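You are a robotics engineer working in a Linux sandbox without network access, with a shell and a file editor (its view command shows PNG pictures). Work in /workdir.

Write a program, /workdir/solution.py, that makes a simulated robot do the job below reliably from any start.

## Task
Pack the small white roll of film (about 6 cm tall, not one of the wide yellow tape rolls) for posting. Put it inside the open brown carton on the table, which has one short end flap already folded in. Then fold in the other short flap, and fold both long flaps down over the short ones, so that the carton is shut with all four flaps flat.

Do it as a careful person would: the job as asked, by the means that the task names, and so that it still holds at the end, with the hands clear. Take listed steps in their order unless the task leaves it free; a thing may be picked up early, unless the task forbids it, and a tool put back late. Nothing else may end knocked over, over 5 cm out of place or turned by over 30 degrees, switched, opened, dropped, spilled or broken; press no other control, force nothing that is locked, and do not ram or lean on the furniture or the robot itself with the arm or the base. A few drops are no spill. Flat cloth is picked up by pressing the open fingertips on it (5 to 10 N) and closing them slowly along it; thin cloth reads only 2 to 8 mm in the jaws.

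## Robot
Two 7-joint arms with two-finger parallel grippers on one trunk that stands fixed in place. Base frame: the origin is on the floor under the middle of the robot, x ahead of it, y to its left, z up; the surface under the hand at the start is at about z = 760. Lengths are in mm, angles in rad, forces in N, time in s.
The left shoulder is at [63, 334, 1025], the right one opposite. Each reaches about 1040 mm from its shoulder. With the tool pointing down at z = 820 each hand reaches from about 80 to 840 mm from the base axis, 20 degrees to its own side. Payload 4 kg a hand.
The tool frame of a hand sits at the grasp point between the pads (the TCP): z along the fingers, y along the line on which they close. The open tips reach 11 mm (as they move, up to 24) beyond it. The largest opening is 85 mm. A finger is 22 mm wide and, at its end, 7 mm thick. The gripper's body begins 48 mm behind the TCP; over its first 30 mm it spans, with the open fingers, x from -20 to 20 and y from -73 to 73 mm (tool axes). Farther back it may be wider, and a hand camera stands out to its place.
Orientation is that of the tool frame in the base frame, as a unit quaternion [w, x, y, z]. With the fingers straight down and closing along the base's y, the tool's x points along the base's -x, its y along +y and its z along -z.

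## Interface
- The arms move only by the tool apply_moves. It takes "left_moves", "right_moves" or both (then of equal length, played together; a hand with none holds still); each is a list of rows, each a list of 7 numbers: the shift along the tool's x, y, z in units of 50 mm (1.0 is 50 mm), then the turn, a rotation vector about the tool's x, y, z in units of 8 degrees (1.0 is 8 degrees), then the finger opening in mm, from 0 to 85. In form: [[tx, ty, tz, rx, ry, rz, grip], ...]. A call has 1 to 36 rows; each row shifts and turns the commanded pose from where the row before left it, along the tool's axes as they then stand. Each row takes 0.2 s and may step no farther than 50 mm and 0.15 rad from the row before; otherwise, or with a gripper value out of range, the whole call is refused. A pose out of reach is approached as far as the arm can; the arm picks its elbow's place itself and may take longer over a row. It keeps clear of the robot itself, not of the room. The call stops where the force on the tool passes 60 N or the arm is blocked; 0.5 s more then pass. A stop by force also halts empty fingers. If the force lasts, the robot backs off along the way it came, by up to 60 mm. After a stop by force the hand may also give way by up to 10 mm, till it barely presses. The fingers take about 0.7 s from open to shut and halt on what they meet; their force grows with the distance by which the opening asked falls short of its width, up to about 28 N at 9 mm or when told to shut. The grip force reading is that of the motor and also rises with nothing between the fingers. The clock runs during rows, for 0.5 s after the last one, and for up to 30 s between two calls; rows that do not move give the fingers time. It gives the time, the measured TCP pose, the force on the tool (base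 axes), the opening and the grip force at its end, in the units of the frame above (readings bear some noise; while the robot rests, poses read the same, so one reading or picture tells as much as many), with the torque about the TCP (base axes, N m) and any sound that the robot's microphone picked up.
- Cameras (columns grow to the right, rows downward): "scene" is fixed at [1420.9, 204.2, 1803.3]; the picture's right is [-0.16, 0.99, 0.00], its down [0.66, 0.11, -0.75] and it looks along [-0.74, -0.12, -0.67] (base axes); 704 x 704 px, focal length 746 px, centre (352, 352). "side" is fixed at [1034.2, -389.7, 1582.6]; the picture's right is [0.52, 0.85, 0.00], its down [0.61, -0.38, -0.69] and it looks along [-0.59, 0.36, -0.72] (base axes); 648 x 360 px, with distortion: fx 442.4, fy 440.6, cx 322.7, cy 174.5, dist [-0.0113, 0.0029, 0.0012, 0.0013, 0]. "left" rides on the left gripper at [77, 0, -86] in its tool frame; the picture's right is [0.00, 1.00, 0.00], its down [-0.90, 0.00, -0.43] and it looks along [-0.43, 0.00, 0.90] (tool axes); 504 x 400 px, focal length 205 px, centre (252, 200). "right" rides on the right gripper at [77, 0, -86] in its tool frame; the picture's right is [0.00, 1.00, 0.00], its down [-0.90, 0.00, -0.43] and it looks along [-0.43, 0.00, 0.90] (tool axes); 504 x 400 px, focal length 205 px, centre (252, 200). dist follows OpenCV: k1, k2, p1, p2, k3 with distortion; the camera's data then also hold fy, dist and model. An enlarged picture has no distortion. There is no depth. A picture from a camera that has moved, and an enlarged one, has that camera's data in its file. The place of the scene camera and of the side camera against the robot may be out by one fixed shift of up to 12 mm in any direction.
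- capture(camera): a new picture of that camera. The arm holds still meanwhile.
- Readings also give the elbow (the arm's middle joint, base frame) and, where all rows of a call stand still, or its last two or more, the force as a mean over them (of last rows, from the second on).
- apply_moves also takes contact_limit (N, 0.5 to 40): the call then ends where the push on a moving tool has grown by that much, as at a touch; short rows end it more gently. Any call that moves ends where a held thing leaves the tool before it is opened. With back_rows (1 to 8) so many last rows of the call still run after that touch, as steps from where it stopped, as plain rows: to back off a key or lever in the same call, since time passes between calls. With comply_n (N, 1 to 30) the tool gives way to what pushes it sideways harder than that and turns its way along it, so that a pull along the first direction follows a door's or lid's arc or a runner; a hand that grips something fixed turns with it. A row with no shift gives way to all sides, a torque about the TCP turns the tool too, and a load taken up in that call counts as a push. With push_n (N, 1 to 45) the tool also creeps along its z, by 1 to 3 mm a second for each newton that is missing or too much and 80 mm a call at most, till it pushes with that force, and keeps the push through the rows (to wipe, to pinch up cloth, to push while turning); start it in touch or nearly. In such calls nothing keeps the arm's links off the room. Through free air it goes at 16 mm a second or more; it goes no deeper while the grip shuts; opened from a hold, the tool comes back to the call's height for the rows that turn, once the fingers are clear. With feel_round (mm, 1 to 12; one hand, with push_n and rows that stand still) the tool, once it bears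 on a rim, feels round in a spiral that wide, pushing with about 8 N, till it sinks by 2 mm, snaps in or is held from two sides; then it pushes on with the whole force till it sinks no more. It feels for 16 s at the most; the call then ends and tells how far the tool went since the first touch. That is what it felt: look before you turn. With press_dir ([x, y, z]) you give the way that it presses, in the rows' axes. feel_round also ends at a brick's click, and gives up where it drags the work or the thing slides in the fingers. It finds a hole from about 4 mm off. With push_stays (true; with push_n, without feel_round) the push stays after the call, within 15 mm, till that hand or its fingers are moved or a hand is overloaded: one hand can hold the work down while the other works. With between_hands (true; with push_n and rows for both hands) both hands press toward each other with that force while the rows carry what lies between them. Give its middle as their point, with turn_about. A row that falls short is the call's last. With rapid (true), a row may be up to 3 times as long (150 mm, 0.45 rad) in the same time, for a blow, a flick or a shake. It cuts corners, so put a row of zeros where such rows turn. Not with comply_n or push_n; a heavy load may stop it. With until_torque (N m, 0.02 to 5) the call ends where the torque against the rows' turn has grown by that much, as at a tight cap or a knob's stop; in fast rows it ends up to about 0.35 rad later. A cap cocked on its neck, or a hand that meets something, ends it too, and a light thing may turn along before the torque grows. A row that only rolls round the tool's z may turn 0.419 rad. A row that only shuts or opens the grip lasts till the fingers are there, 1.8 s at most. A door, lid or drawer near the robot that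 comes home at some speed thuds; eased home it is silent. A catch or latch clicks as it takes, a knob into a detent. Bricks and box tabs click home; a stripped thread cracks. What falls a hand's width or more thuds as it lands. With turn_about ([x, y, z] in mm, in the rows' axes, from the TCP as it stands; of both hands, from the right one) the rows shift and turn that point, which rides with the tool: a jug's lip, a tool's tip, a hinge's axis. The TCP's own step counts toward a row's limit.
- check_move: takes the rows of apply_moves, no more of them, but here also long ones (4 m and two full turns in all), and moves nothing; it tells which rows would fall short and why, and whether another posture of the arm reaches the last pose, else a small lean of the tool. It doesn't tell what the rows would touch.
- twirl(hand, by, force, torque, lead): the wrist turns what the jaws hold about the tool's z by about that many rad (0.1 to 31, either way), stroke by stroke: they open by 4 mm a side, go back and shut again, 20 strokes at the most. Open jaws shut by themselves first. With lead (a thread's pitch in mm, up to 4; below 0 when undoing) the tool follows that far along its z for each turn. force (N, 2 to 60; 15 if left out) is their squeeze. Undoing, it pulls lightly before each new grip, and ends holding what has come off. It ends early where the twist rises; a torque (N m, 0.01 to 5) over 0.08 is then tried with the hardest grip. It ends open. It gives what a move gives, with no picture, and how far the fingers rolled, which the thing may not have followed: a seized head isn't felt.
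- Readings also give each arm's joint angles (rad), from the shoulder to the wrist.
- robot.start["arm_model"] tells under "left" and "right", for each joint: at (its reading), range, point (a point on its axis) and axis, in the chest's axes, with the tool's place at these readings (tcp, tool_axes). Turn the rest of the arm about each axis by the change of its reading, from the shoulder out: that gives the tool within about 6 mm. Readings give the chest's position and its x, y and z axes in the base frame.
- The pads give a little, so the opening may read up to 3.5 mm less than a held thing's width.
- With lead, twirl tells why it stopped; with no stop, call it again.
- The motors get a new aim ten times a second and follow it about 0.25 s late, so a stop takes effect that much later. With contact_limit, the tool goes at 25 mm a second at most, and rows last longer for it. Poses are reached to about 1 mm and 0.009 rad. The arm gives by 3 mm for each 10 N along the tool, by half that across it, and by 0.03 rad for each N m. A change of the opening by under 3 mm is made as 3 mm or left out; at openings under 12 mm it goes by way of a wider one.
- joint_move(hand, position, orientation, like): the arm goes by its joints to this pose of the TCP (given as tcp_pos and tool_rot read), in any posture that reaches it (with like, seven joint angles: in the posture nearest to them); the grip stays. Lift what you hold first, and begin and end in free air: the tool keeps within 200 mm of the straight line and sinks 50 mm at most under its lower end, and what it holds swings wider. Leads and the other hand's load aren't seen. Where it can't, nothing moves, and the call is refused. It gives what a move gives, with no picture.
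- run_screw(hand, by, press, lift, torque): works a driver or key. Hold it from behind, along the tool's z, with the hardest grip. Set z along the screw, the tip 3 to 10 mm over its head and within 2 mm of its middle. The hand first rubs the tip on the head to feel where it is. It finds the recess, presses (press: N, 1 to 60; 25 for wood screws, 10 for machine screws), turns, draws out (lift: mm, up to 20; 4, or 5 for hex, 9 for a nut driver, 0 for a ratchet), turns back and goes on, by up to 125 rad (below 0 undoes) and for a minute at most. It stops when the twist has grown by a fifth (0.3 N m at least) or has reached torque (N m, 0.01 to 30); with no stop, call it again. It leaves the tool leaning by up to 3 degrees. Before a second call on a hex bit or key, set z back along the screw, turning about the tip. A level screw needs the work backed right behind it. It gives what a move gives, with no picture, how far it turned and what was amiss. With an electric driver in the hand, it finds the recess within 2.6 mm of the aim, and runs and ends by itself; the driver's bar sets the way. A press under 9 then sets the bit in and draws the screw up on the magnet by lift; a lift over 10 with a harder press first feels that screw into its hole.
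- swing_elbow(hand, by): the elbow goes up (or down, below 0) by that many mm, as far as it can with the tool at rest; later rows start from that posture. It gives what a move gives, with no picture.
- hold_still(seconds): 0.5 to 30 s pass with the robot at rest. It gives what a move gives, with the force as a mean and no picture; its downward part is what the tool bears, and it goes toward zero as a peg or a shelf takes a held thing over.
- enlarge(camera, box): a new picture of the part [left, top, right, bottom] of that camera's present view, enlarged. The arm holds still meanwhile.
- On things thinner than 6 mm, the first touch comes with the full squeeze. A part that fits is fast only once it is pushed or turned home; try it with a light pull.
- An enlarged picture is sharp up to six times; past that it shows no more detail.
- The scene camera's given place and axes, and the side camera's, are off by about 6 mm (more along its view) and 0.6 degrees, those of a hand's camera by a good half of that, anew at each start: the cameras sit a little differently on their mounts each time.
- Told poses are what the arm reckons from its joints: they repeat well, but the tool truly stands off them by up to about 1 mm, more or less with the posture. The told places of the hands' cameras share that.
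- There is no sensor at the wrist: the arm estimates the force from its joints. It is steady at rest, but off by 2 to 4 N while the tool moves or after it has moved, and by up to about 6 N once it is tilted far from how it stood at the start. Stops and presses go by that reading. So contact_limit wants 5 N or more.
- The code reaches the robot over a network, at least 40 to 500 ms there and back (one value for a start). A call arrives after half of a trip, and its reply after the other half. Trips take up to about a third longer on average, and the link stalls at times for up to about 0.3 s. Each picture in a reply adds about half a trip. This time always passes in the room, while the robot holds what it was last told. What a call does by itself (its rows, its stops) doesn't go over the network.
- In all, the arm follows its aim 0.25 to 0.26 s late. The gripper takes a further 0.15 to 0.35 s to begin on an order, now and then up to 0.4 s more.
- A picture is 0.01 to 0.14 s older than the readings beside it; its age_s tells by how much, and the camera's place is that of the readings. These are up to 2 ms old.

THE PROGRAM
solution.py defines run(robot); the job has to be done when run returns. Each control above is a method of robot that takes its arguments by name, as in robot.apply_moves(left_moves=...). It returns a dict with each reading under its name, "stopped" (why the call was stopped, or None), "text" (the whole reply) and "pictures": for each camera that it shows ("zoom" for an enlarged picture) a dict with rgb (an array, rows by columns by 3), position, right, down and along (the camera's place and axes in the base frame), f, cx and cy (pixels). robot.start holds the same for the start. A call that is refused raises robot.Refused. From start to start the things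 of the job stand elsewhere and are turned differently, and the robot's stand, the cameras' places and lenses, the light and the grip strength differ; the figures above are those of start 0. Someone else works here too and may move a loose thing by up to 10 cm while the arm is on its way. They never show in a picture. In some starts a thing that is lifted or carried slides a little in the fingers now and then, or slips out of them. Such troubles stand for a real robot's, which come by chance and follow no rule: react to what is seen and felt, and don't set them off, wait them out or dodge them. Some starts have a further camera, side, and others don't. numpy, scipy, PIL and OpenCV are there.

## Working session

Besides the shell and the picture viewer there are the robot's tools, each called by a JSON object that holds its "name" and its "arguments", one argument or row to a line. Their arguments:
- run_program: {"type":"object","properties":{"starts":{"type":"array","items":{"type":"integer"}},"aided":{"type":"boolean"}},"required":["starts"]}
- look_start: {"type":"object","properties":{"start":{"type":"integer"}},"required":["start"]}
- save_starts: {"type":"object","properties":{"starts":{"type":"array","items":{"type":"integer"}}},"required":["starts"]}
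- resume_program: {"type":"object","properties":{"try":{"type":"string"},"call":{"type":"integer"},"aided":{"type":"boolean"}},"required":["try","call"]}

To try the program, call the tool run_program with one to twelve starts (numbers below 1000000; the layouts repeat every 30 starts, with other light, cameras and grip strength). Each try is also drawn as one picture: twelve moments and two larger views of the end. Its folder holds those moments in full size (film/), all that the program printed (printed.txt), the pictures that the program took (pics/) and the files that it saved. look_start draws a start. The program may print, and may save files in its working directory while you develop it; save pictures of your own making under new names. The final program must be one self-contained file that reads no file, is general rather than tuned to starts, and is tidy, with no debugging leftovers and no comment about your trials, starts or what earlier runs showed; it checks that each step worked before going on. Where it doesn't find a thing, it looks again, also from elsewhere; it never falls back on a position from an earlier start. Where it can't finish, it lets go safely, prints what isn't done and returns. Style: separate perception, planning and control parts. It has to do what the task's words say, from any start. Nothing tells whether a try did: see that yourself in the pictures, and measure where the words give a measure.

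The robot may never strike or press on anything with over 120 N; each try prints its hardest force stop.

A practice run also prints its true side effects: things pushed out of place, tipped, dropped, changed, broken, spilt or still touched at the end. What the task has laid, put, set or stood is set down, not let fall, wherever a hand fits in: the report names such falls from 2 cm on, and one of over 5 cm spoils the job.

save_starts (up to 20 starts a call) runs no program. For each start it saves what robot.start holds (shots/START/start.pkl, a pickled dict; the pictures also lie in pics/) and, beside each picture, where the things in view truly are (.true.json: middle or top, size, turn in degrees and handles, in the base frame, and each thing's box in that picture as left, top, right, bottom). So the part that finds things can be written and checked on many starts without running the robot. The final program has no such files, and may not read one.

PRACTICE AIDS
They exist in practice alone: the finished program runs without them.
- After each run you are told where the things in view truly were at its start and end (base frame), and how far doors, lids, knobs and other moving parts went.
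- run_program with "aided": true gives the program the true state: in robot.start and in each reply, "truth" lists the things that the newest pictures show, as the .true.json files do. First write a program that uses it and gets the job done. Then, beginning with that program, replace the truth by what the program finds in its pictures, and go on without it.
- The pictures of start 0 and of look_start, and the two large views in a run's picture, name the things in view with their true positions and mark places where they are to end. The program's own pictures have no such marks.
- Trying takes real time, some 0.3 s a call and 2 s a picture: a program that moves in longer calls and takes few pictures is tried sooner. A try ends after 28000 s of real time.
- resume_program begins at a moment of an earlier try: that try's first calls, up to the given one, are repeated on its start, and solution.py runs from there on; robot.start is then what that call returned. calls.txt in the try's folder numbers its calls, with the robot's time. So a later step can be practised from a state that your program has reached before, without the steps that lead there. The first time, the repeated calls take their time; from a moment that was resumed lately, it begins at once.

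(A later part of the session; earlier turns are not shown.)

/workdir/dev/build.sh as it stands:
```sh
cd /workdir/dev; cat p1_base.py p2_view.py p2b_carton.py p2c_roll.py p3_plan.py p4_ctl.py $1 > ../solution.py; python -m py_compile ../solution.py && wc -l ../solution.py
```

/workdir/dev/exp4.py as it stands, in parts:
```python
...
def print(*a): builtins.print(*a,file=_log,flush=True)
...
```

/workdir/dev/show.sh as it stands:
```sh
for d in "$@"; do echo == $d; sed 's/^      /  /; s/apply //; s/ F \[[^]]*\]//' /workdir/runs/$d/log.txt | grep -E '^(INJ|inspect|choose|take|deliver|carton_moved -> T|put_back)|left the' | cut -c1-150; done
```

```bash
cd /workdir/dev; sh show.sh 029_start8 029_start14 029_start22; grep -h '^fold\|^measure' /workdir/runs/029_start14/log.txt | cut -c1-130; grep -h "left the" /workdir/runs/*/log.txt | sed 's/^ *//; s/apply //; s/ F \[[^]]*\]//' | cut -c1-110 | sort -u | tail -70
```

```text
== 029_start8
inspect -> [0.77, Roll[828. 318. 794.]S] (2.8s)
choose_grasp -> [left, Pose[828. 318. 807.]lean24, [595. -85. 760.]] (0.3s)
take -> Roll[828.  316.9 792. ]S (0.5s)
deliver -> True (0.0s)
inspect -> [0.71, Roll[596.6 -83.  787.2]S] (5.2s)
choose_grasp -> [right, Pose[597. -83. 807.]lean0, None] (0.1s)
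take -> Roll[594.7 -84.7 792. ]S (0.6s)
  57 160.4 right [594.3, -84.2, 994.3] w 40.0 0.1 ([613.0, -118.0, 791.0], 0) stopped in row 10 (right hand): the held thing left the tool; the comm [
deliver -> False (0.0s)
inspect -> [0.73, Roll[ 615.7 -117.2  786.7]S] (5.3s)
choose_grasp -> [right, Pose[ 616. -117.  807.]lean0, None] (0.1s)
take -> Roll[ 613.3 -118.   792. ]S (0.6s)
deliver -> True (0.2s)
inspect -> [0.77, Roll[ 543.  -472.   793.1]S] (1.2s)
== 029_start14
inspect -> [0.72, Roll[832.6 266.6 795.7]S] (2.7s)
choose_grasp -> [left, Pose[833. 267. 807.]lean24, [ 645. -150.  760.]] (0.4s)
take -> Roll[832.  266.1 792. ]S (0.6s)
deliver -> True (0.1s)
inspect -> [0.71, Roll[ 641.2 -148.2  788.5]S] (5.9s)
choose_grasp -> [right, Pose[ 641. -148.  807.]lean0, None] (0.2s)
take -> Roll[ 639.4 -148.2  792. ]S (0.6s)
INJECT right 0.7871416868401553 0.0 [ 535. -508. 1050.]
deliver -> False (0.2s)
inspect -> [0.82, Roll[ 547.7 -538.2  795. ]S] (2.0s)
choose_grasp -> [right, Pose[ 548. -538.  812.]lean0, None] (0.3s)
take -> Roll[ 547.7 -538.3  797. ]S (0.6s)
deliver -> True (0.3s)
inspect -> [0.81, Roll[ 506.  -537.1  794.2]S] (1.1s)
== 029_start22
inspect -> [0.75, Roll[801.2 253.9 788.3]S] (3.0s)
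choose_grasp -> [left, Pose[801. 254. 807.]lean16, [465. -20. 760.]] (0.9s)
take -> Roll[801.2 253.3 792. ]S (0.7s)
deliver -> True (0.1s)
inspect -> [0.71, Roll[466.7 -22.3 802.5]S] (5.4s)
choose_grasp -> [right, Pose[467. -22. 807.]lean0, None] (0.3s)
take -> Roll[467.7 -21.4 792. ]S (0.6s)
INJECT right 0.671715039297555 0.0 [ 475. -246. 1040.]
deliver -> False (0.3s)
inspect -> [0.75, Roll[ 476.3 -240.6  802.6]S] (1.4s)
choose_grasp -> [right, Pose[ 476. -241.  812.]lean0, None] (0.6s)
take -> Roll[ 479.6 -241.9  797. ]S (0.6s)
deliver -> True (0.4s)
inspect -> [0.66, Roll[ 477.  -268.9  802. ]S] (1.7s)
measure_carton -> Carton(556,-511,26,[-90.   5.   5.   4.]) (1.6s)
measure_carton -> Carton(555,-512,26,[-90.   5.   5.   4.]) (1.8s)
measure_carton -> Carton(555,-512,26,[-76.   5.   5.   4.]) (1.6s)
fold -> None (0.2s)
measure_carton -> Carton(556,-511,26,[-90.   5.   5.   4.]) (1.6s)
fold -> None (0.2s)
measure_carton -> Carton(557,-511,26,[-90. -90.   5.   4.]) (2.0s)
fold -> None (0.2s)
measure_carton -> Carton(556,-512,26,[-90. -90. -90.   4.]) (1.9s)
fold -> None (0.2s)
measure_carton -> Carton(555,-506,26,[-90. -90. -90. -90.]) (1.8s)
102 239.9 right [409.0, -126.3, 889.2] w 40.3 0.0 ([410.0, -137.0, 791.0], 0) stopped in row 5 (right hand): t
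107 198.9 right [607.1, -298.3, 895.8] w 40.6 0.0 ([584.0, -300.0, 791.0], 0) stopped in row 5 (right hand): t
112 235.8 right [641.5, -127.7, 995.9] w 39.5 0.0 ([643.0, -127.0, 793.0], 0) stopped in row 10 (right hand): 
116 273.8 right [653.5, -92.5, 908.0] w 40.0 0.0 ([655.0, -34.0, 789.0], 90) stopped in row 6 (right hand): th
118 251.1 right [667.4, -150.7, 911.2] w 40.6 0.2 ([694.0, -197.0, 791.0], 87) stopped in row 6 (right hand): 
130 297.4 right [480.8, -28.6, 916.4] w 40.0 0.1 ([484.0, -71.0, 791.0], 0) stopped in row 7 (right hand): the
137 277.9 right [641.7, -126.8, 922.1] w 39.9 0.1 ([629.0, -151.0, 791.0], 0) stopped in row 6 (right hand): t
141 324.0 right [659.3, -26.6, 902.5] w 40.0 0.0 ([663.0, -22.0, 789.0], 90) stopped in row 6 (right hand): th
149 298.1 right [529.9, -95.2, 1043.7] w 40.0 0.1 ([524.0, 22.0, 792.0], 3) stopped in row 4 (right hand): the
18 37.4 left [778.0, 215.3, 975.7] w 40.4 0.0 | ([785.0, 226.0, 792.0], 0) stopped in row 6 (left hand): the h
19 39.2 left [828.6, 364.9, 985.8] w 40.3 0.1 | ([822.0, 352.0, 792.0], 0) stopped in row 7 (left hand): the h
217 357.9 left [799.1, 225.5, 915.9] w 40.4 0.0 | ([799.0, 219.0, 799.0], 17) stopped in row 4 (left hand): th
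25 53.7 left [671.0, -120.0, 943.9] w 40.2 0.1 | ([629.0, -78.0, 789.0], 90) stopped in row 5 (left hand): the
30 73.7 left [846.0, 240.7, 914.7] w 40.3 0.0 ([845.0, 234.0, 792.0], 0) stopped in row 6 (left hand): the hel
30 79.0 left [878.4, 215.0, 904.6] w 40.3 0.1 ([882.0, 211.0, 792.0], 0) stopped in row 5 (left hand): the hel
31 69.6 left [689.5, 395.4, 908.3] w 40.0 0.0 ([689.0, 391.0, 792.0], 0) stopped in row 6 (left hand): the hel
31 76.8 left [825.0, 256.2, 917.6] w 40.6 0.0 ([828.0, 264.0, 792.0], 0) stopped in row 1 (left hand): the hel
31 77.0 left [823.0, 307.9, 917.4] w 39.9 0.1 ([827.0, 329.0, 792.0], 0) stopped in row 1 (left hand): the hel
31 80.5 left [827.7, 367.7, 912.1] w 40.0 0.0 ([828.0, 372.0, 792.0], 0) stopped in row 6 (left hand): the hel
31 81.6 left [827.4, 217.7, 887.8] w 40.3 0.2 ([830.0, 220.0, 792.0], 0) stopped in row 5 (left hand): the hel
31 85.1 left [603.9, -26.3, 915.6] w 40.0 0.0 ([617.0, 8.0, 792.0], 0) stopped in row 23 (left hand): the held
31 86.3 left [781.7, 200.4, 918.3] w 40.3 0.1 ([778.0, 246.0, 792.0], 1) stopped in row 6 (left hand): the hel
31 87.2 left [701.9, -165.7, 917.5] w 39.6 0.1 ([714.0, -129.0, 791.0], 0) stopped in row 22 (left hand): the 
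41 66.9 right [670.2, -139.6, 934.2] w 40.6 0.2 | ([671.0, -169.0, 791.0], 0) stopped in row 5 (right hand): t
55 119.7 right [654.8, -143.6, 903.1] w 40.0 0.0 ([655.0, -150.0, 791.0], 0) stopped in row 5 (right hand): th
55 129.9 right [712.5, -126.2, 929.6] w 39.6 0.1 ([712.0, -127.0, 791.0], 0) stopped in row 6 (right hand): th
56 118.9 right [534.5, -27.9, 927.8] w 40.5 0.1 ([538.0, -27.0, 791.0], 0) stopped in row 6 (right hand): the 
56 130.7 right [532.3, 0.5, 927.8] w 40.0 0.0 ([529.0, -2.0, 791.0], 0) stopped in row 6 (right hand): the hel
56 131.9 right [576.6, -61.4, 895.9] w 40.0 0.0 ([572.0, -64.0, 799.0], 0) stopped in row 5 (right hand): the 
57 121.5 right [590.7, -324.8, 1046.4] w 40.6 0.0 ([601.0, -293.0, 800.0], 0) stopped in row 9 (right hand): t
57 121.5 right [684.4, -72.0, 891.4] w 39.6 0.1 ([682.0, -59.0, 791.0], 0) stopped in row 5 (right hand): the 
57 141.4 right [606.4, -40.1, 883.6] w 40.0 0.0 ([605.0, -40.0, 791.0], 0) stopped in row 4 (right hand): the 
57 147.3 right [475.5, 22.6, 896.4] w 40.1 0.1 ([477.0, 23.0, 799.0], 0) stopped in row 5 (right hand): the he
57 155.1 right [483.3, -80.5, 978.0] w 40.0 0.1 ([496.0, -96.0, 799.0], 0) stopped in row 9 (right hand): the 
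57 160.4 right [594.3, -84.2, 994.3] w 40.0 0.1 ([613.0, -118.0, 791.0], 0) stopped in row 10 (right hand): th
58 129.8 right [520.6, 80.2, 957.7] w 40.3 0.1 ([508.0, 90.0, 799.0], 0) stopped in row 8 (right hand): the he
61 126.0 left [689.3, 393.2, 918.2] w 40.4 0.1 ([689.0, 387.0, 792.0], 0) stopped in row 6 (left hand): the he
61 136.1 left [826.0, 266.4, 895.5] w 40.2 0.1 ([825.0, 260.0, 792.0], 0) stopped in row 5 (left hand): the he
63 139.4 left [639.9, -150.0, 864.2] w 40.6 0.2 ([640.0, -151.0, 791.0], 0) stopped in row 3 (left hand): the 
63 94.2 right [662.6, -191.5, 1040.0] w 40.6 0.1 | ([672.0, -168.0, 791.0], 0) stopped in row 1 (right hand): 
68 154.9 right [467.1, -29.0, 1033.7] w 40.0 0.1 ([474.0, -24.0, 792.0], 0) stopped in row 12 (right hand): th
70 167.6 left [878.1, 216.9, 886.0] w 40.0 0.0 ([881.0, 215.0, 792.0], 0) stopped in row 5 (left hand): the he
81 155.9 right [534.3, -24.1, 892.7] w 40.0 0.0 ([537.0, -25.0, 791.0], 0) stopped in row 4 (right hand): the 
82 158.4 right [603.4, -293.8, 901.8] w 40.2 0.1 ([607.0, -296.0, 791.0], 0) stopped in row 5 (right hand): th
82 160.5 right [679.6, -61.0, 923.7] w 40.0 0.0 ([685.0, -47.0, 791.0], 0) stopped in row 6 (right hand): the 
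84 186.9 right [531.0, 2.7, 915.8] w 40.0 0.0 ([528.0, 0.0, 791.0], 0) stopped in row 6 (right hand): the held
87 191.6 right [641.9, -125.7, 943.7] w 40.3 0.0 ([641.0, -127.0, 791.0], 0) stopped in row 7 (right hand): th
87 194.8 right [514.1, -56.8, 931.9] w 40.3 0.1 ([505.0, -50.0, 799.0], 0) stopped in row 6 (right hand): the 
90 137.7 right [557.8, -221.8, 1026.8] w 40.6 0.0 | ([562.0, -221.0, 789.0], 90) stopped in row 9 (right hand)
91 184.2 left [688.7, 388.2, 903.0] w 40.4 0.1 ([688.0, 387.0, 792.0], 0) stopped in row 6 (left hand): the he
91 224.1 right [652.5, -95.3, 877.8] w 40.0 0.0 ([654.0, -94.0, 789.0], 90) stopped in row 5 (right hand): the
92 201.8 right [468.6, -29.6, 1057.0] w 39.6 0.1 ([467.0, -29.0, 793.0], 1) stopped in row 13 (right hand): th
```

```bash
cd /workdir/dev; sh build.sh; cd ..; awk 'length>120' solution.py; grep -n -i 'truth\|inject\|pickle\|open(' solution.py; python -m pyflakes solution.py 2>&1 | head; python - <<'E'
import re,ast,collections
s=open('/workdir/solution.py').read()
t=ast.parse(s)
names=set()
for n in ast.walk(t):
    if isinstance(n,(ast.FunctionDef,ast.ClassDef)): names.add(n.name)
    if isinstance(n,ast.Assign):
        for x in ast.walk(n.targets[0]):
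            if isinstance(x,ast.Name): names.add(x.id)
            if isinstance(x,ast.Attribute): names.add(x.attr)
    if isinstance(n,(ast.Import,ast.ImportFrom)):
        for a in n.names: names.add((a.asname or a.name))
print([n for n in names if len(re.findall(r'\b'+re.escape(n)+r'\b',s))<2])
E
md5sum solution.py; cp solution.py dev/final_v4.py
```

```text
1364 ../solution.py
python3.13: No module named pyflakes
[]
1991150af78112aeca5a7384adb45c14  solution.py
```

{"name": "run_program", "arguments": {
  "starts": [130,131,132,133,134,135,136,137,138,139]
}}

```text
start 130: the program ran to its end; ended at 300 s after 125 calls; force stops 0; side effects: none; picture: runs/030_start130/film.png
truly, at the start (base frame, mm): white film roll middle [828.0, 215.0, 792.0], turned -90.0 degrees; mailer carton middle [503.0, -357.0, 796.0], turned -93.0 degrees; mailer carton left flap middle [512.0, -198.0, 893.0], turned to 7.0 degrees (shut -90.0, open 60.0); mailer carton front flap middle [375.0, -349.0, 897.0], turned to 6.0 degrees (shut -90.0, open 60.0); mailer carton back flap middle [629.0, -364.0, 898.0], turned to 4.0 degrees (shut -90.0, open 60.0); mailer carton right flap middle [498.0, -448.0, 832.0], turned to -90.0 degrees (shut -90.0, open 60.0); white ballpoint pen middle [532.0, 291.0, 766.0], turned -93.0 degrees; yellow parcel tape middle [486.0, 234.0, 784.0], turned -90.0 degrees; black divider board middle [622.0, 197.0, 835.0], turned -111.0 degrees; mat grip pack middle [619.0, 235.0, 776.0], turned -93.0 degrees; grey doormat middle [718.0, 607.0, 775.0], its own corners [[334.0, 901.0, 730.0], [330.0, 383.0, 731.0], [1113.0, 326.0, 778.0], [1129.0, 811.0, 778.0]], 100% lying open; grey doormat middle [727.0, 603.0, 770.0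], its own corners [[340.0, 898.0, 729.0], [335.0, 380.0, 729.0], [1119.0, 325.0, 773.0], [1136.0, 810.0, 773.0]], 100% lying open; white ballpoint pen middle [682.0, 273.0, 766.0], turned -91.0 degrees; mat grip pack middle [621.0, 190.0, 776.0], turned -93.0 degrees; black grip box middle [647.0, 167.0, 797.0], turned -93.0 degrees; mat grip pack middle [611.0, 146.0, 776.0], turned -93.0 degrees
truly, at the end (base frame, mm): white film roll middle [505.0, -293.0, 797.0], turned 162.0 degrees; mailer carton middle [503.0, -357.0, 796.0], turned -93.0 degrees; mailer carton left flap middle [509.0, -266.0, 832.0], turned to -90.0 degrees (shut -90.0, open 60.0); mailer carton front flap middle [442.0, -353.0, 837.0], turned to -90.0 degrees (shut -90.0, open 60.0); mailer carton back flap middle [565.0, -361.0, 837.0], turned to -90.0 degrees (shut -90.0, open 60.0); mailer carton right flap middle [498.0, -448.0, 832.0], turned to -90.0 degrees (shut -90.0, open 60.0)
truly, parts that move: mailer carton left flap turns from -90 (shut) to 60 (open) degrees: 7 at the start, -90 to 7 on the way, -90 at the end; mailer carton front flap turns from -90 (shut) to 60 (open) degrees: 6 at the start, -90 to 6.1 on the way, -90 at the end; mailer carton back flap turns from -90 (shut) to 60 (open) degrees: 4 at the start, -90 to 4 on the way, -90 at the end; mailer carton right flap turns from -90 (shut) to 60 (open) degrees: -90 at the start, -90 to -90 on the way, -90 at the end
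The roll is packed and the carton is shut.

start 131: the program ran to its end; ended at 323 s after 125 calls; force stops 0; side effects: none; picture: runs/030_start131/film.png
truly, at the start (base frame, mm): white film roll middle [828.0, 265.0, 792.0], turned -90.0 degrees; mailer carton middle [508.0, -500.0, 796.0], turned 94.0 degrees; mailer carton left flap middle [519.0, -659.0, 893.0], turned to 7.0 degrees (shut -90.0, open 60.0); mailer carton front flap middle [636.0, -491.0, 897.0], turned to 6.0 degrees (shut -90.0, open 60.0); mailer carton back flap middle [382.0, -508.0, 898.0], turned to 4.0 degrees (shut -90.0, open 60.0); mailer carton right flap middle [502.0, -409.0, 832.0], turned to -90.0 degrees (shut -90.0, open 60.0); dispatch pad middle [520.0, -20.0, 764.0], turned -94.0 degrees
truly, at the end (base frame, mm): white film roll middle [515.0, -561.0, 797.0], turned -85.0 degrees; mailer carton middle [508.0, -500.0, 796.0], turned 94.0 degrees; mailer carton left flap middle [514.0, -591.0, 832.0], turned to -90.0 degrees (shut -90.0, open 60.0); mailer carton front flap middle [570.0, -496.0, 837.0], turned to -90.0 degrees (shut -90.0, open 60.0); mailer carton back flap middle [447.0, -504.0, 837.0], turned to -90.0 degrees (shut -90.0, open 60.0)
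truly, parts that move: mailer carton left flap turns from -90 (shut) to 60 (open) degrees: 7 at the start, -90 to 7 on the way, -90 at the end; mailer carton front flap turns from -90 (shut) to 60 (open) degrees: 6 at the start, -90 to 6.1 on the way, -90 at the end; mailer carton back flap turns from -90 (shut) to 60 (open) degrees: 4 at the start, -90 to 4 on the way, -90 at the end; mailer carton right flap turns from -90 (shut) to 60 (open) degrees: -90 at the start, -90 to -90 on the way, -90 at the end; stapler arm turns from 0 (shut) to 9 (open) degrees: -0 at the start, -0 to -0 on the way, -0 at the end
The roll is packed and the carton is shut.

start 132: the program ran to its end; ended at 301 s after 125 calls; force stops 0; side effects: none; picture: runs/030_start132/film.png
truly, at the start (base frame, mm): white film roll middle [846.0, 243.0, 792.0], turned -176.0 degrees; mailer carton middle [582.0, -485.0, 796.0], turned -78.0 degrees; mailer carton left flap middle [549.0, -329.0, 893.0], turned to 7.0 degrees (shut -90.0, open 60.0); mailer carton front flap middle [456.0, -512.0, 897.0], turned to 6.0 degrees (shut -90.0, open 60.0); mailer carton back flap middle [705.0, -459.0, 898.0], turned to 4.0 degrees (shut -90.0, open 60.0); mailer carton right flap middle [601.0, -574.0, 832.0], turned to -90.0 degrees (shut -90.0, open 60.0)
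truly, at the end (base frame, mm): white film roll middle [569.0, -430.0, 797.0], turned 76.0 degrees; mailer carton middle [582.0, -485.0, 796.0], turned -78.0 degrees; mailer carton front flap middle [522.0, -498.0, 837.0], turned to -90.0 degrees (shut -90.0, open 60.0); mailer carton back flap middle [642.0, -472.0, 837.0], turned to -90.0 degrees (shut -90.0, open 60.0)
truly, parts that move: mailer carton left flap turns from -90 (shut) to 60 (open) degrees: 7 at the start, -90 to 7 on the way, -90 at the end; mailer carton front flap turns from -90 (shut) to 60 (open) degrees: 6 at the start, -90 to 6.1 on the way, -90 at the end; mailer carton back flap turns from -90 (shut) to 60 (open) degrees: 4 at the start, -90 to 4 on the way, -90 at the end; mailer carton right flap turns from -90 (shut) to 60 (open) degrees: -90 at the start, -90 to -90 on the way, -90 at the end; stapler arm turns from 0 (shut) to 9 (open) degrees: -0 at the start, -0 to -0 on the way, -0 at the end; parcel scale tare button slides from 0 (shut) to 2 (open) mm: -0 at the start, -0 to -0 on the way, -0 at the end
The roll is packed and the carton is shut.

start 133: the program ran to its end; ended at 329 s after 140 calls; force stops 0; side effects: none; picture: runs/030_start133/film.png
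truly, at the start (base frame, mm): white film roll middle [678.0, 415.0, 792.0], turned -90.0 degrees; mailer carton middle [512.0, -316.0, 796.0], turned 53.0 degrees; mailer carton left flap middle [417.0, -444.0, 893.0], turned to 7.0 degrees (shut -90.0, open 60.0); mailer carton front flap middle [615.0, -393.0, 897.0], turned to 6.0 degrees (shut -90.0, open 60.0); mailer carton back flap middle [411.0, -241.0, 898.0], turned to 4.0 degrees (shut -90.0, open 60.0); shipping label middle [505.0, 115.0, 761.0], its own corners [[464.0, 52.0, 761.0], [540.0, 48.0, 761.0], [546.0, 178.0, 761.0], [470.0, 182.0, 761.0]], 100% lying open; mailer carton right flap middle [566.0, -243.0, 832.0], turned to -90.0 degrees (shut -90.0, open 60.0); dispatch pad middle [370.0, 130.0, 764.0], turned -94.0 degrees; used dark mailer middle [751.0, 189.0, 765.0], its own corners [[585.0, 90.0, 763.0], [910.0, 50.0, 760.0], [900.0, 285.0, 769.0], [610.0, 360.0, 761.0]], 100% lying open; mat grip pack middle [463.0, 301.0, 776.0], turned -93.0 degrees
truly, at the end (base frame, mm): white film roll middle [476.0, -357.0, 797.0], turned -116.0 degrees; mailer carton middle [512.0, -316.0, 796.0], turned 53.0 degrees; mailer carton left flap middle [458.0, -389.0, 832.0], turned to -90.0 degrees (shut -90.0, open 60.0); mailer carton front flap middle [562.0, -353.0, 837.0], turned to -90.0 degrees (shut -90.0, open 60.0); mailer carton back flap middle [463.0, -279.0, 837.0], turned to -90.0 degrees (shut -90.0, open 60.0); yellow parcel tape middle [336.0, 434.0, 784.0], turned -90.0 degrees; white ballpoint pen middle [383.0, 491.0, 766.0], turned -93.0 degrees; black divider board middle [472.0, 397.0, 835.0], turned -112.0 degrees
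truly, parts that move: mailer carton left flap turns from -90 (shut) to 60 (open) degrees: 7 at the start, -90 to 7 on the way, -90 at the end; mailer carton front flap turns from -90 (shut) to 60 (open) degrees: 6 at the start, -90 to 6.1 on the way, -90 at the end; mailer carton back flap turns from -90 (shut) to 60 (open) degrees: 4 at the start, -90 to 4 on the way, -90 at the end; mailer carton right flap turns from -90 (shut) to 60 (open) degrees: -90 at the start, -90 to -90 on the way, -90 at the end; stapler arm turns from 0 (shut) to 9 (open) degrees: -0 at the start, -0 to -0 on the way, -0 at the end; parcel scale tare button slides from 0 (shut) to 2 (open) mm: -0 at the start, -0 to -0 on the way, -0 at the end
The roll was not gripped where it had been seen; looking for it again.
The roll is packed and the carton is shut.

start 134: the program ran to its end; ended at 328 s after 149 calls; force stops 0; side effects: none; picture: runs/030_start134/film.png
truly, at the start (base frame, mm): white film roll middle [828.0, 265.0, 792.0], turned -90.0 degrees; mailer carton middle [559.0, -505.0, 796.0], turned 26.0 degrees; mailer carton left flap middle [416.0, -575.0, 893.0], turned to 7.0 degrees (shut -90.0, open 60.0); mailer carton front flap middle [616.0, -620.0, 897.0], turned to 6.0 degrees (shut -90.0, open 60.0); mailer carton back flap middle [503.0, -392.0, 898.0], turned to 4.0 degrees (shut -90.0, open 60.0); mailer carton right flap middle [641.0, -465.0, 832.0], turned to -90.0 degrees (shut -90.0, open 60.0); dispatch pad middle [520.0, -20.0, 764.0], turned -94.0 degrees
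truly, at the end (base frame, mm): white film roll middle [501.0, -529.0, 795.0], turned 176.0 degrees; mailer carton middle [559.0, -505.0, 796.0], turned 26.0 degrees; mailer carton left flap middle [478.0, -545.0, 832.0], turned to -90.0 degrees (shut -90.0, open 60.0); mailer carton front flap middle [586.0, -560.0, 837.0], turned to -90.0 degrees (shut -90.0, open 60.0); mailer carton back flap middle [532.0, -450.0, 837.0], turned to -90.0 degrees (shut -90.0, open 60.0)
truly, parts that move: mailer carton left flap turns from -90 (shut) to 60 (open) degrees: 7 at the start, -90 to 7 on the way, -90 at the end; mailer carton front flap turns from -90 (shut) to 60 (open) degrees: 6 at the start, -90 to 6.1 on the way, -90 at the end; mailer carton back flap turns from -90 (shut) to 60 (open) degrees: 4 at the start, -90 to 4 on the way, -90 at the end; mailer carton right flap turns from -90 (shut) to 60 (open) degrees: -90 at the start, -90 to -90 on the way, -90 at the end; top drawer unit drawer slides from 0 (shut) to 455 (open) mm: 0 at the start, 0 to 0 on the way, 0 at the end; stapler arm turns from 0 (shut) to 9 (open) degrees: -0 at the start, -0 to -0 on the way, -0 at the end
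The roll slipped out of the fingers; looking for it again.
The roll is packed and the carton is shut.

start 135: the program ran to its end; ended at 283 s after 126 calls; force stops 0; side effects: none; picture: runs/030_start135/film.png
truly, at the start (base frame, mm): white film roll middle [778.0, 215.0, 792.0], turned -90.0 degrees; mailer carton middle [541.0, -548.0, 796.0], turned 42.0 degrees; mailer carton left flap middle [423.0, -655.0, 893.0], turned to 7.0 degrees (shut -90.0, open 60.0); mailer carton front flap middle [627.0, -643.0, 897.0], turned to 6.0 degrees (shut -90.0, open 60.0); mailer carton back flap middle [456.0, -455.0, 898.0], turned to 4.0 degrees (shut -90.0, open 60.0); black divider board middle [572.0, 197.0, 835.0], turned -112.0 degrees; mat grip pack middle [563.0, 101.0, 776.0], turned -93.0 degrees; dispatch pad middle [470.0, -70.0, 764.0], turned -94.0 degrees; mat grip pack middle [559.0, 101.0, 768.0], turned -93.0 degrees; shipping label middle [605.0, -85.0, 761.0], its own corners [[564.0, -148.0, 761.0], [640.0, -152.0, 761.0], [646.0, -22.0, 761.0], [570.0, -18.0, 761.0]], 100% lying open; mat grip pack middle [561.0, 146.0, 776.0], turned -93.0 degrees; mat grip pack middle [569.0, 145.0, 768.0], turned -93.0 degrees; black grip box middle [597.0, 167.0, 797.0], turned -93.0 degrees; amber parcel tape middle [418.0, 129.0, 782.0], turned -90.0 degrees; mat grip pack middle [571.0, 190.0, 776.0], turned -93.0 degrees; orange crayon marker middle [659.0, 156.0, 774.0], turned 177.0 degrees
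truly, at the end (base frame, mm): white film roll middle [499.0, -588.0, 797.0], turned -110.0 degrees; mailer carton middle [541.0, -548.0, 796.0], turned 42.0 degrees; mailer carton left flap middle [474.0, -609.0, 832.0], turned to -90.0 degrees (shut -90.0, open 60.0); mailer carton front flap middle [582.0, -594.0, 837.0], turned to -90.0 degrees (shut -90.0, open 60.0); mailer carton back flap middle [500.0, -503.0, 837.0], turned to -90.0 degrees (shut -90.0, open 60.0)
truly, parts that move: mailer carton left flap turns from -90 (shut) to 60 (open) degrees: 7 at the start, -90 to 7 on the way, -90 at the end; mailer carton front flap turns from -90 (shut) to 60 (open) degrees: 6 at the start, -90 to 6.1 on the way, -90 at the end; mailer carton back flap turns from -90 (shut) to 60 (open) degrees: 4 at the start, -90 to 4 on the way, -90 at the end; mailer carton right flap turns from -90 (shut) to 60 (open) degrees: -90 at the start, -90 to -90 on the way, -90 at the end; stapler arm turns from 0 (shut) to 9 (open) degrees: -0 at the start, -0 to -0 on the way, -0 at the end
The roll is packed and the carton is shut.

start 136: the program ran to its end; ended at 343 s after 125 calls; force stops 0; side effects: none; picture: runs/030_start136/film.png
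truly, at the start (base frame, mm): white film roll middle [688.0, 394.0, 792.0], turned 90.0 degrees; mailer carton middle [538.0, -339.0, 796.0], turned -82.0 degrees; mailer carton left flap middle [514.0, -181.0, 893.0], turned to 7.0 degrees (shut -90.0, open 60.0); mailer carton front flap middle [411.0, -358.0, 897.0], turned to 6.0 degrees (shut -90.0, open 60.0); mailer carton back flap middle [663.0, -320.0, 898.0], turned to 4.0 degrees (shut -90.0, open 60.0); mailer carton right flap middle [551.0, -429.0, 832.0], turned to -90.0 degrees (shut -90.0, open 60.0); shipping label middle [505.0, 115.0, 761.0], its own corners [[464.0, 52.0, 761.0], [540.0, 48.0, 761.0], [546.0, 178.0, 761.0], [470.0, 182.0, 761.0]], 100% lying open; dispatch pad middle [370.0, 130.0, 764.0], turned -94.0 degrees
truly, at the end (base frame, mm): white film roll middle [526.0, -279.0, 797.0], turned -52.0 degrees; mailer carton middle [538.0, -339.0, 796.0], turned -82.0 degrees; mailer carton left flap middle [525.0, -249.0, 832.0], turned to -90.0 degrees (shut -90.0, open 60.0); mailer carton front flap middle [477.0, -348.0, 837.0], turned to -90.0 degrees (shut -90.0, open 60.0); mailer carton back flap middle [599.0, -330.0, 837.0], turned to -90.0 degrees (shut -90.0, open 60.0); yellow parcel tape middle [336.0, 434.0, 784.0], turned -90.0 degrees; white ballpoint pen middle [382.0, 491.0, 766.0], turned -93.0 degrees; black divider board middle [472.0, 397.0, 835.0], turned -111.0 degrees
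truly, parts that move: mailer carton left flap turns from -90 (shut) to 60 (open) degrees: 7 at the start, -90 to 7 on the way, -90 at the end; mailer carton front flap turns from -90 (shut) to 60 (open) degrees: 6 at the start, -90 to 6.1 on the way, -90 at the end; mailer carton back flap turns from -90 (shut) to 60 (open) degrees: 4 at the start, -90 to 4 on the way, -90 at the end; mailer carton right flap turns from -90 (shut) to 60 (open) degrees: -90 at the start, -90 to -90 on the way, -90 at the end; stapler arm turns from 0 (shut) to 9 (open) degrees: -0 at the start, -0 to -0 on the way, -0 at the end; parcel scale tare button slides from 0 (shut) to 2 (open) mm: -0 at the start, -0 to -0 on the way, -0 at the end
The roll is packed and the carton is shut.

start 137: the program ran to its end; ended at 429 s after 202 calls; force stops 0; side effects: none; picture: runs/030_start137/film.png
truly, at the start (base frame, mm): white film roll middle [678.0, 415.0, 792.0], turned -90.0 degrees; mailer carton middle [535.0, -356.0, 796.0], turned -100.0 degrees; mailer carton left flap middle [564.0, -199.0, 893.0], turned to 7.0 degrees (shut -90.0, open 60.0); mailer carton front flap middle [409.0, -333.0, 897.0], turned to 6.0 degrees (shut -90.0, open 60.0); mailer carton back flap middle [659.0, -379.0, 898.0], turned to 4.0 degrees (shut -90.0, open 60.0); black divider board middle [472.0, 397.0, 835.0], turned -112.0 degrees; mailer carton right flap middle [518.0, -446.0, 832.0], turned to -90.0 degrees (shut -90.0, open 60.0); mat grip pack middle [470.0, 434.0, 776.0], turned -93.0 degrees; white ballpoint pen middle [533.0, 472.0, 766.0], turned -91.0 degrees; mat grip pack middle [471.0, 390.0, 776.0], turned -93.0 degrees; black grip box middle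 [497.0, 367.0, 797.0], turned -93.0 degrees; mat grip pack middle [467.0, 390.0, 768.0], turned -93.0 degrees; small white box middle [627.0, 443.0, 774.0], turned -94.0 degrees; orange crayon marker middle [559.0, 356.0, 774.0], turned 177.0 degrees; mat grip pack middle [461.0, 346.0, 776.0], turned -93.0 degrees; white ballpoint pen middle [383.0, 491.0, 766.0], turned -93.0 degrees
truly, at the end (base frame, mm): white film roll middle [545.0, -297.0, 797.0], turned 98.0 degrees; mailer carton middle [535.0, -356.0, 796.0], turned -100.0 degrees; mailer carton left flap middle [552.0, -267.0, 832.0], turned to -90.0 degrees (shut -90.0, open 60.0); mailer carton front flap middle [475.0, -345.0, 837.0], turned to -90.0 degrees (shut -90.0, open 60.0); mailer carton back flap middle [596.0, -367.0, 837.0], turned to -90.0 degrees (shut -90.0, open 60.0); yellow parcel tape middle [336.0, 434.0, 784.0], turned -90.0 degrees; white ballpoint pen middle [383.0, 491.0, 766.0], turned -93.0 degrees; black divider board middle [472.0, 397.0, 835.0], turned -112.0 degrees
truly, parts that move: mailer carton left flap turns from -90 (shut) to 60 (open) degrees: 7 at the start, -90 to 7 on the way, -90 at the end; mailer carton front flap turns from -90 (shut) to 60 (open) degrees: 6 at the start, -90 to 6.1 on the way, -90 at the end; mailer carton back flap turns from -90 (shut) to 60 (open) degrees: 4 at the start, -90 to 4 on the way, -90 at the end; mailer carton right flap turns from -90 (shut) to 60 (open) degrees: -90 at the start, -90 to -90 on the way, -90 at the end; stapler arm turns from 0 (shut) to 9 (open) degrees: -0 at the start, -0 to -0 on the way, -0 at the end; parcel scale tare button slides from 0 (shut) to 2 (open) mm: -0 at the start, -0 to -0 on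 the way, -0 at the end
The roll slipped out of the fingers; looking for it again.
The roll slipped out of the fingers; looking for it again.
The roll slipped out of the fingers; looking for it again.
The roll is packed and the carton is shut.

start 138: the program ran to its end; ended at 310 s after 125 calls; force stops 0; side effects: none; picture: runs/030_start138/film.png
truly, at the start (base frame, mm): white film roll middle [778.0, 215.0, 792.0], turned -90.0 degrees; mailer carton middle [550.0, -377.0, 796.0], turned 39.0 degrees; mailer carton left flap middle [426.0, -478.0, 893.0], turned to 7.0 degrees (shut -90.0, open 60.0); mailer carton front flap middle [631.0, -477.0, 897.0], turned to 6.0 degrees (shut -90.0, open 60.0); mailer carton back flap middle [470.0, -279.0, 898.0], turned to 4.0 degrees (shut -90.0, open 60.0); white ballpoint pen middle [483.0, 291.0, 766.0], turned -93.0 degrees; black divider board middle [572.0, 197.0, 835.0], turned -112.0 degrees; grey doormat middle [669.0, 606.0, 775.0], its own corners [[284.0, 901.0, 730.0], [280.0, 383.0, 731.0], [1063.0, 326.0, 778.0], [1079.0, 811.0, 778.0]], 100% lying open; yellow parcel tape middle [436.0, 234.0, 784.0], turned -90.0 degrees; mat grip pack middle [570.0, 234.0, 776.0], turned -93.0 degrees; grey doormat middle [677.0, 602.0, 770.0], its own corners [[291.0, 898.0, 729.0], [285.0, 380.0, 729.0], [1069.0, 325.0, 773.0], [1086.0, 810.0, 773.0]], 100% lying open; white ballpoint pen middle [633.0, 272.0, 766.0], turned -91.0 degrees; mat grip pack middle [571.0, 190.0, 776.0], turned -93.0 degrees; black grip box middle [597.0, 167.0, 797.0], turned -93.0 degrees; small white box middle [727.0, 243.0, 774.0], turned -94.0 degrees; mat grip pack middle [561.0, 146.0,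 776.0], turned -93.0 degrees
truly, at the end (base frame, mm): white film roll middle [505.0, -414.0, 797.0], turned -120.0 degrees; mailer carton middle [550.0, -377.0, 796.0], turned 39.0 degrees; mailer carton left flap middle [480.0, -435.0, 832.0], turned to -90.0 degrees (shut -90.0, open 60.0); mailer carton front flap middle [589.0, -425.0, 837.0], turned to -90.0 degrees (shut -90.0, open 60.0); mailer carton back flap middle [511.0, -329.0, 837.0], turned to -90.0 degrees (shut -90.0, open 60.0)
truly, parts that move: mailer carton left flap turns from -90 (shut) to 60 (open) degrees: 7 at the start, -90 to 7 on the way, -90 at the end; mailer carton front flap turns from -90 (shut) to 60 (open) degrees: 6 at the start, -90 to 6.1 on the way, -90 at the end; mailer carton back flap turns from -90 (shut) to 60 (open) degrees: 4 at the start, -90 to 4 on the way, -90 at the end; mailer carton right flap turns from -90 (shut) to 60 (open) degrees: -90 at the start, -90 to -90 on the way, -90 at the end; stapler arm turns from 0 (shut) to 9 (open) degrees: -0 at the start, -0 to -0 on the way, -0 at the end
The roll is packed and the carton is shut.

start 139: the program ran to its end; ended at 342 s after 127 calls; force stops 0; side effects: none; picture: runs/030_start139/film.png
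truly, at the start (base frame, mm): white film roll middle [828.0, 365.0, 792.0], turned -90.0 degrees; mailer carton middle [544.0, -265.0, 796.0], turned 7.0 degrees; mailer carton left flap middle [386.0, -284.0, 893.0], turned to 7.0 degrees (shut -90.0, open 60.0); mailer carton front flap middle [559.0, -393.0, 897.0], turned to 6.0 degrees (shut -90.0, open 60.0); mailer carton back flap middle [529.0, -140.0, 898.0], turned to 4.0 degrees (shut -90.0, open 60.0); black divider board middle [622.0, 347.0, 835.0], turned -112.0 degrees; yellow parcel tape middle [486.0, 384.0, 784.0], turned -90.0 degrees; white ballpoint pen middle [533.0, 441.0, 766.0], turned -93.0 degrees; mat grip pack middle [620.0, 384.0, 776.0], turned -93.0 degrees; mat grip pack middle [616.0, 385.0, 768.0], turned -93.0 degrees; mat grip pack middle [621.0, 340.0, 776.0], turned -93.0 degrees; white ballpoint pen middle [683.0, 422.0, 766.0], turned -91.0 degrees; amber parcel tape middle [468.0, 279.0, 782.0], turned -90.0 degrees; black grip box middle [647.0, 317.0, 797.0], turned -93.0 degrees; mat grip pack middle [611.0, 296.0, 776.0], turned -93.0 degrees; mat grip pack middle [619.0, 295.0, 768.0], turned -93.0 degrees
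truly, at the end (base frame, mm): white film roll middle [487.0, -283.0, 797.0], turned -97.0 degrees; mailer carton middle [544.0, -265.0, 796.0], turned 7.0 degrees; mailer carton left flap middle [454.0, -276.0, 832.0], turned to -90.0 degrees (shut -90.0, open 60.0); mailer carton front flap middle [551.0, -326.0, 837.0], turned to -90.0 degrees (shut -90.0, open 60.0); mailer carton back flap middle [537.0, -204.0, 837.0], turned to -90.0 degrees (shut -90.0, open 60.0)
truly, parts that move: mailer carton left flap turns from -90 (shut) to 60 (open) degrees: 7 at the start, -90 to 7 on the way, -90 at the end; mailer carton front flap turns from -90 (shut) to 60 (open) degrees: 6 at the start, -90 to 6.1 on the way, -90 at the end; mailer carton back flap turns from -90 (shut) to 60 (open) degrees: 4 at the start, -90 to 4 on the way, -90 at the end; mailer carton right flap turns from -90 (shut) to 60 (open) degrees: -90 at the start, -90 to -90 on the way, -90 at the end
The roll is packed and the carton is shut.
```

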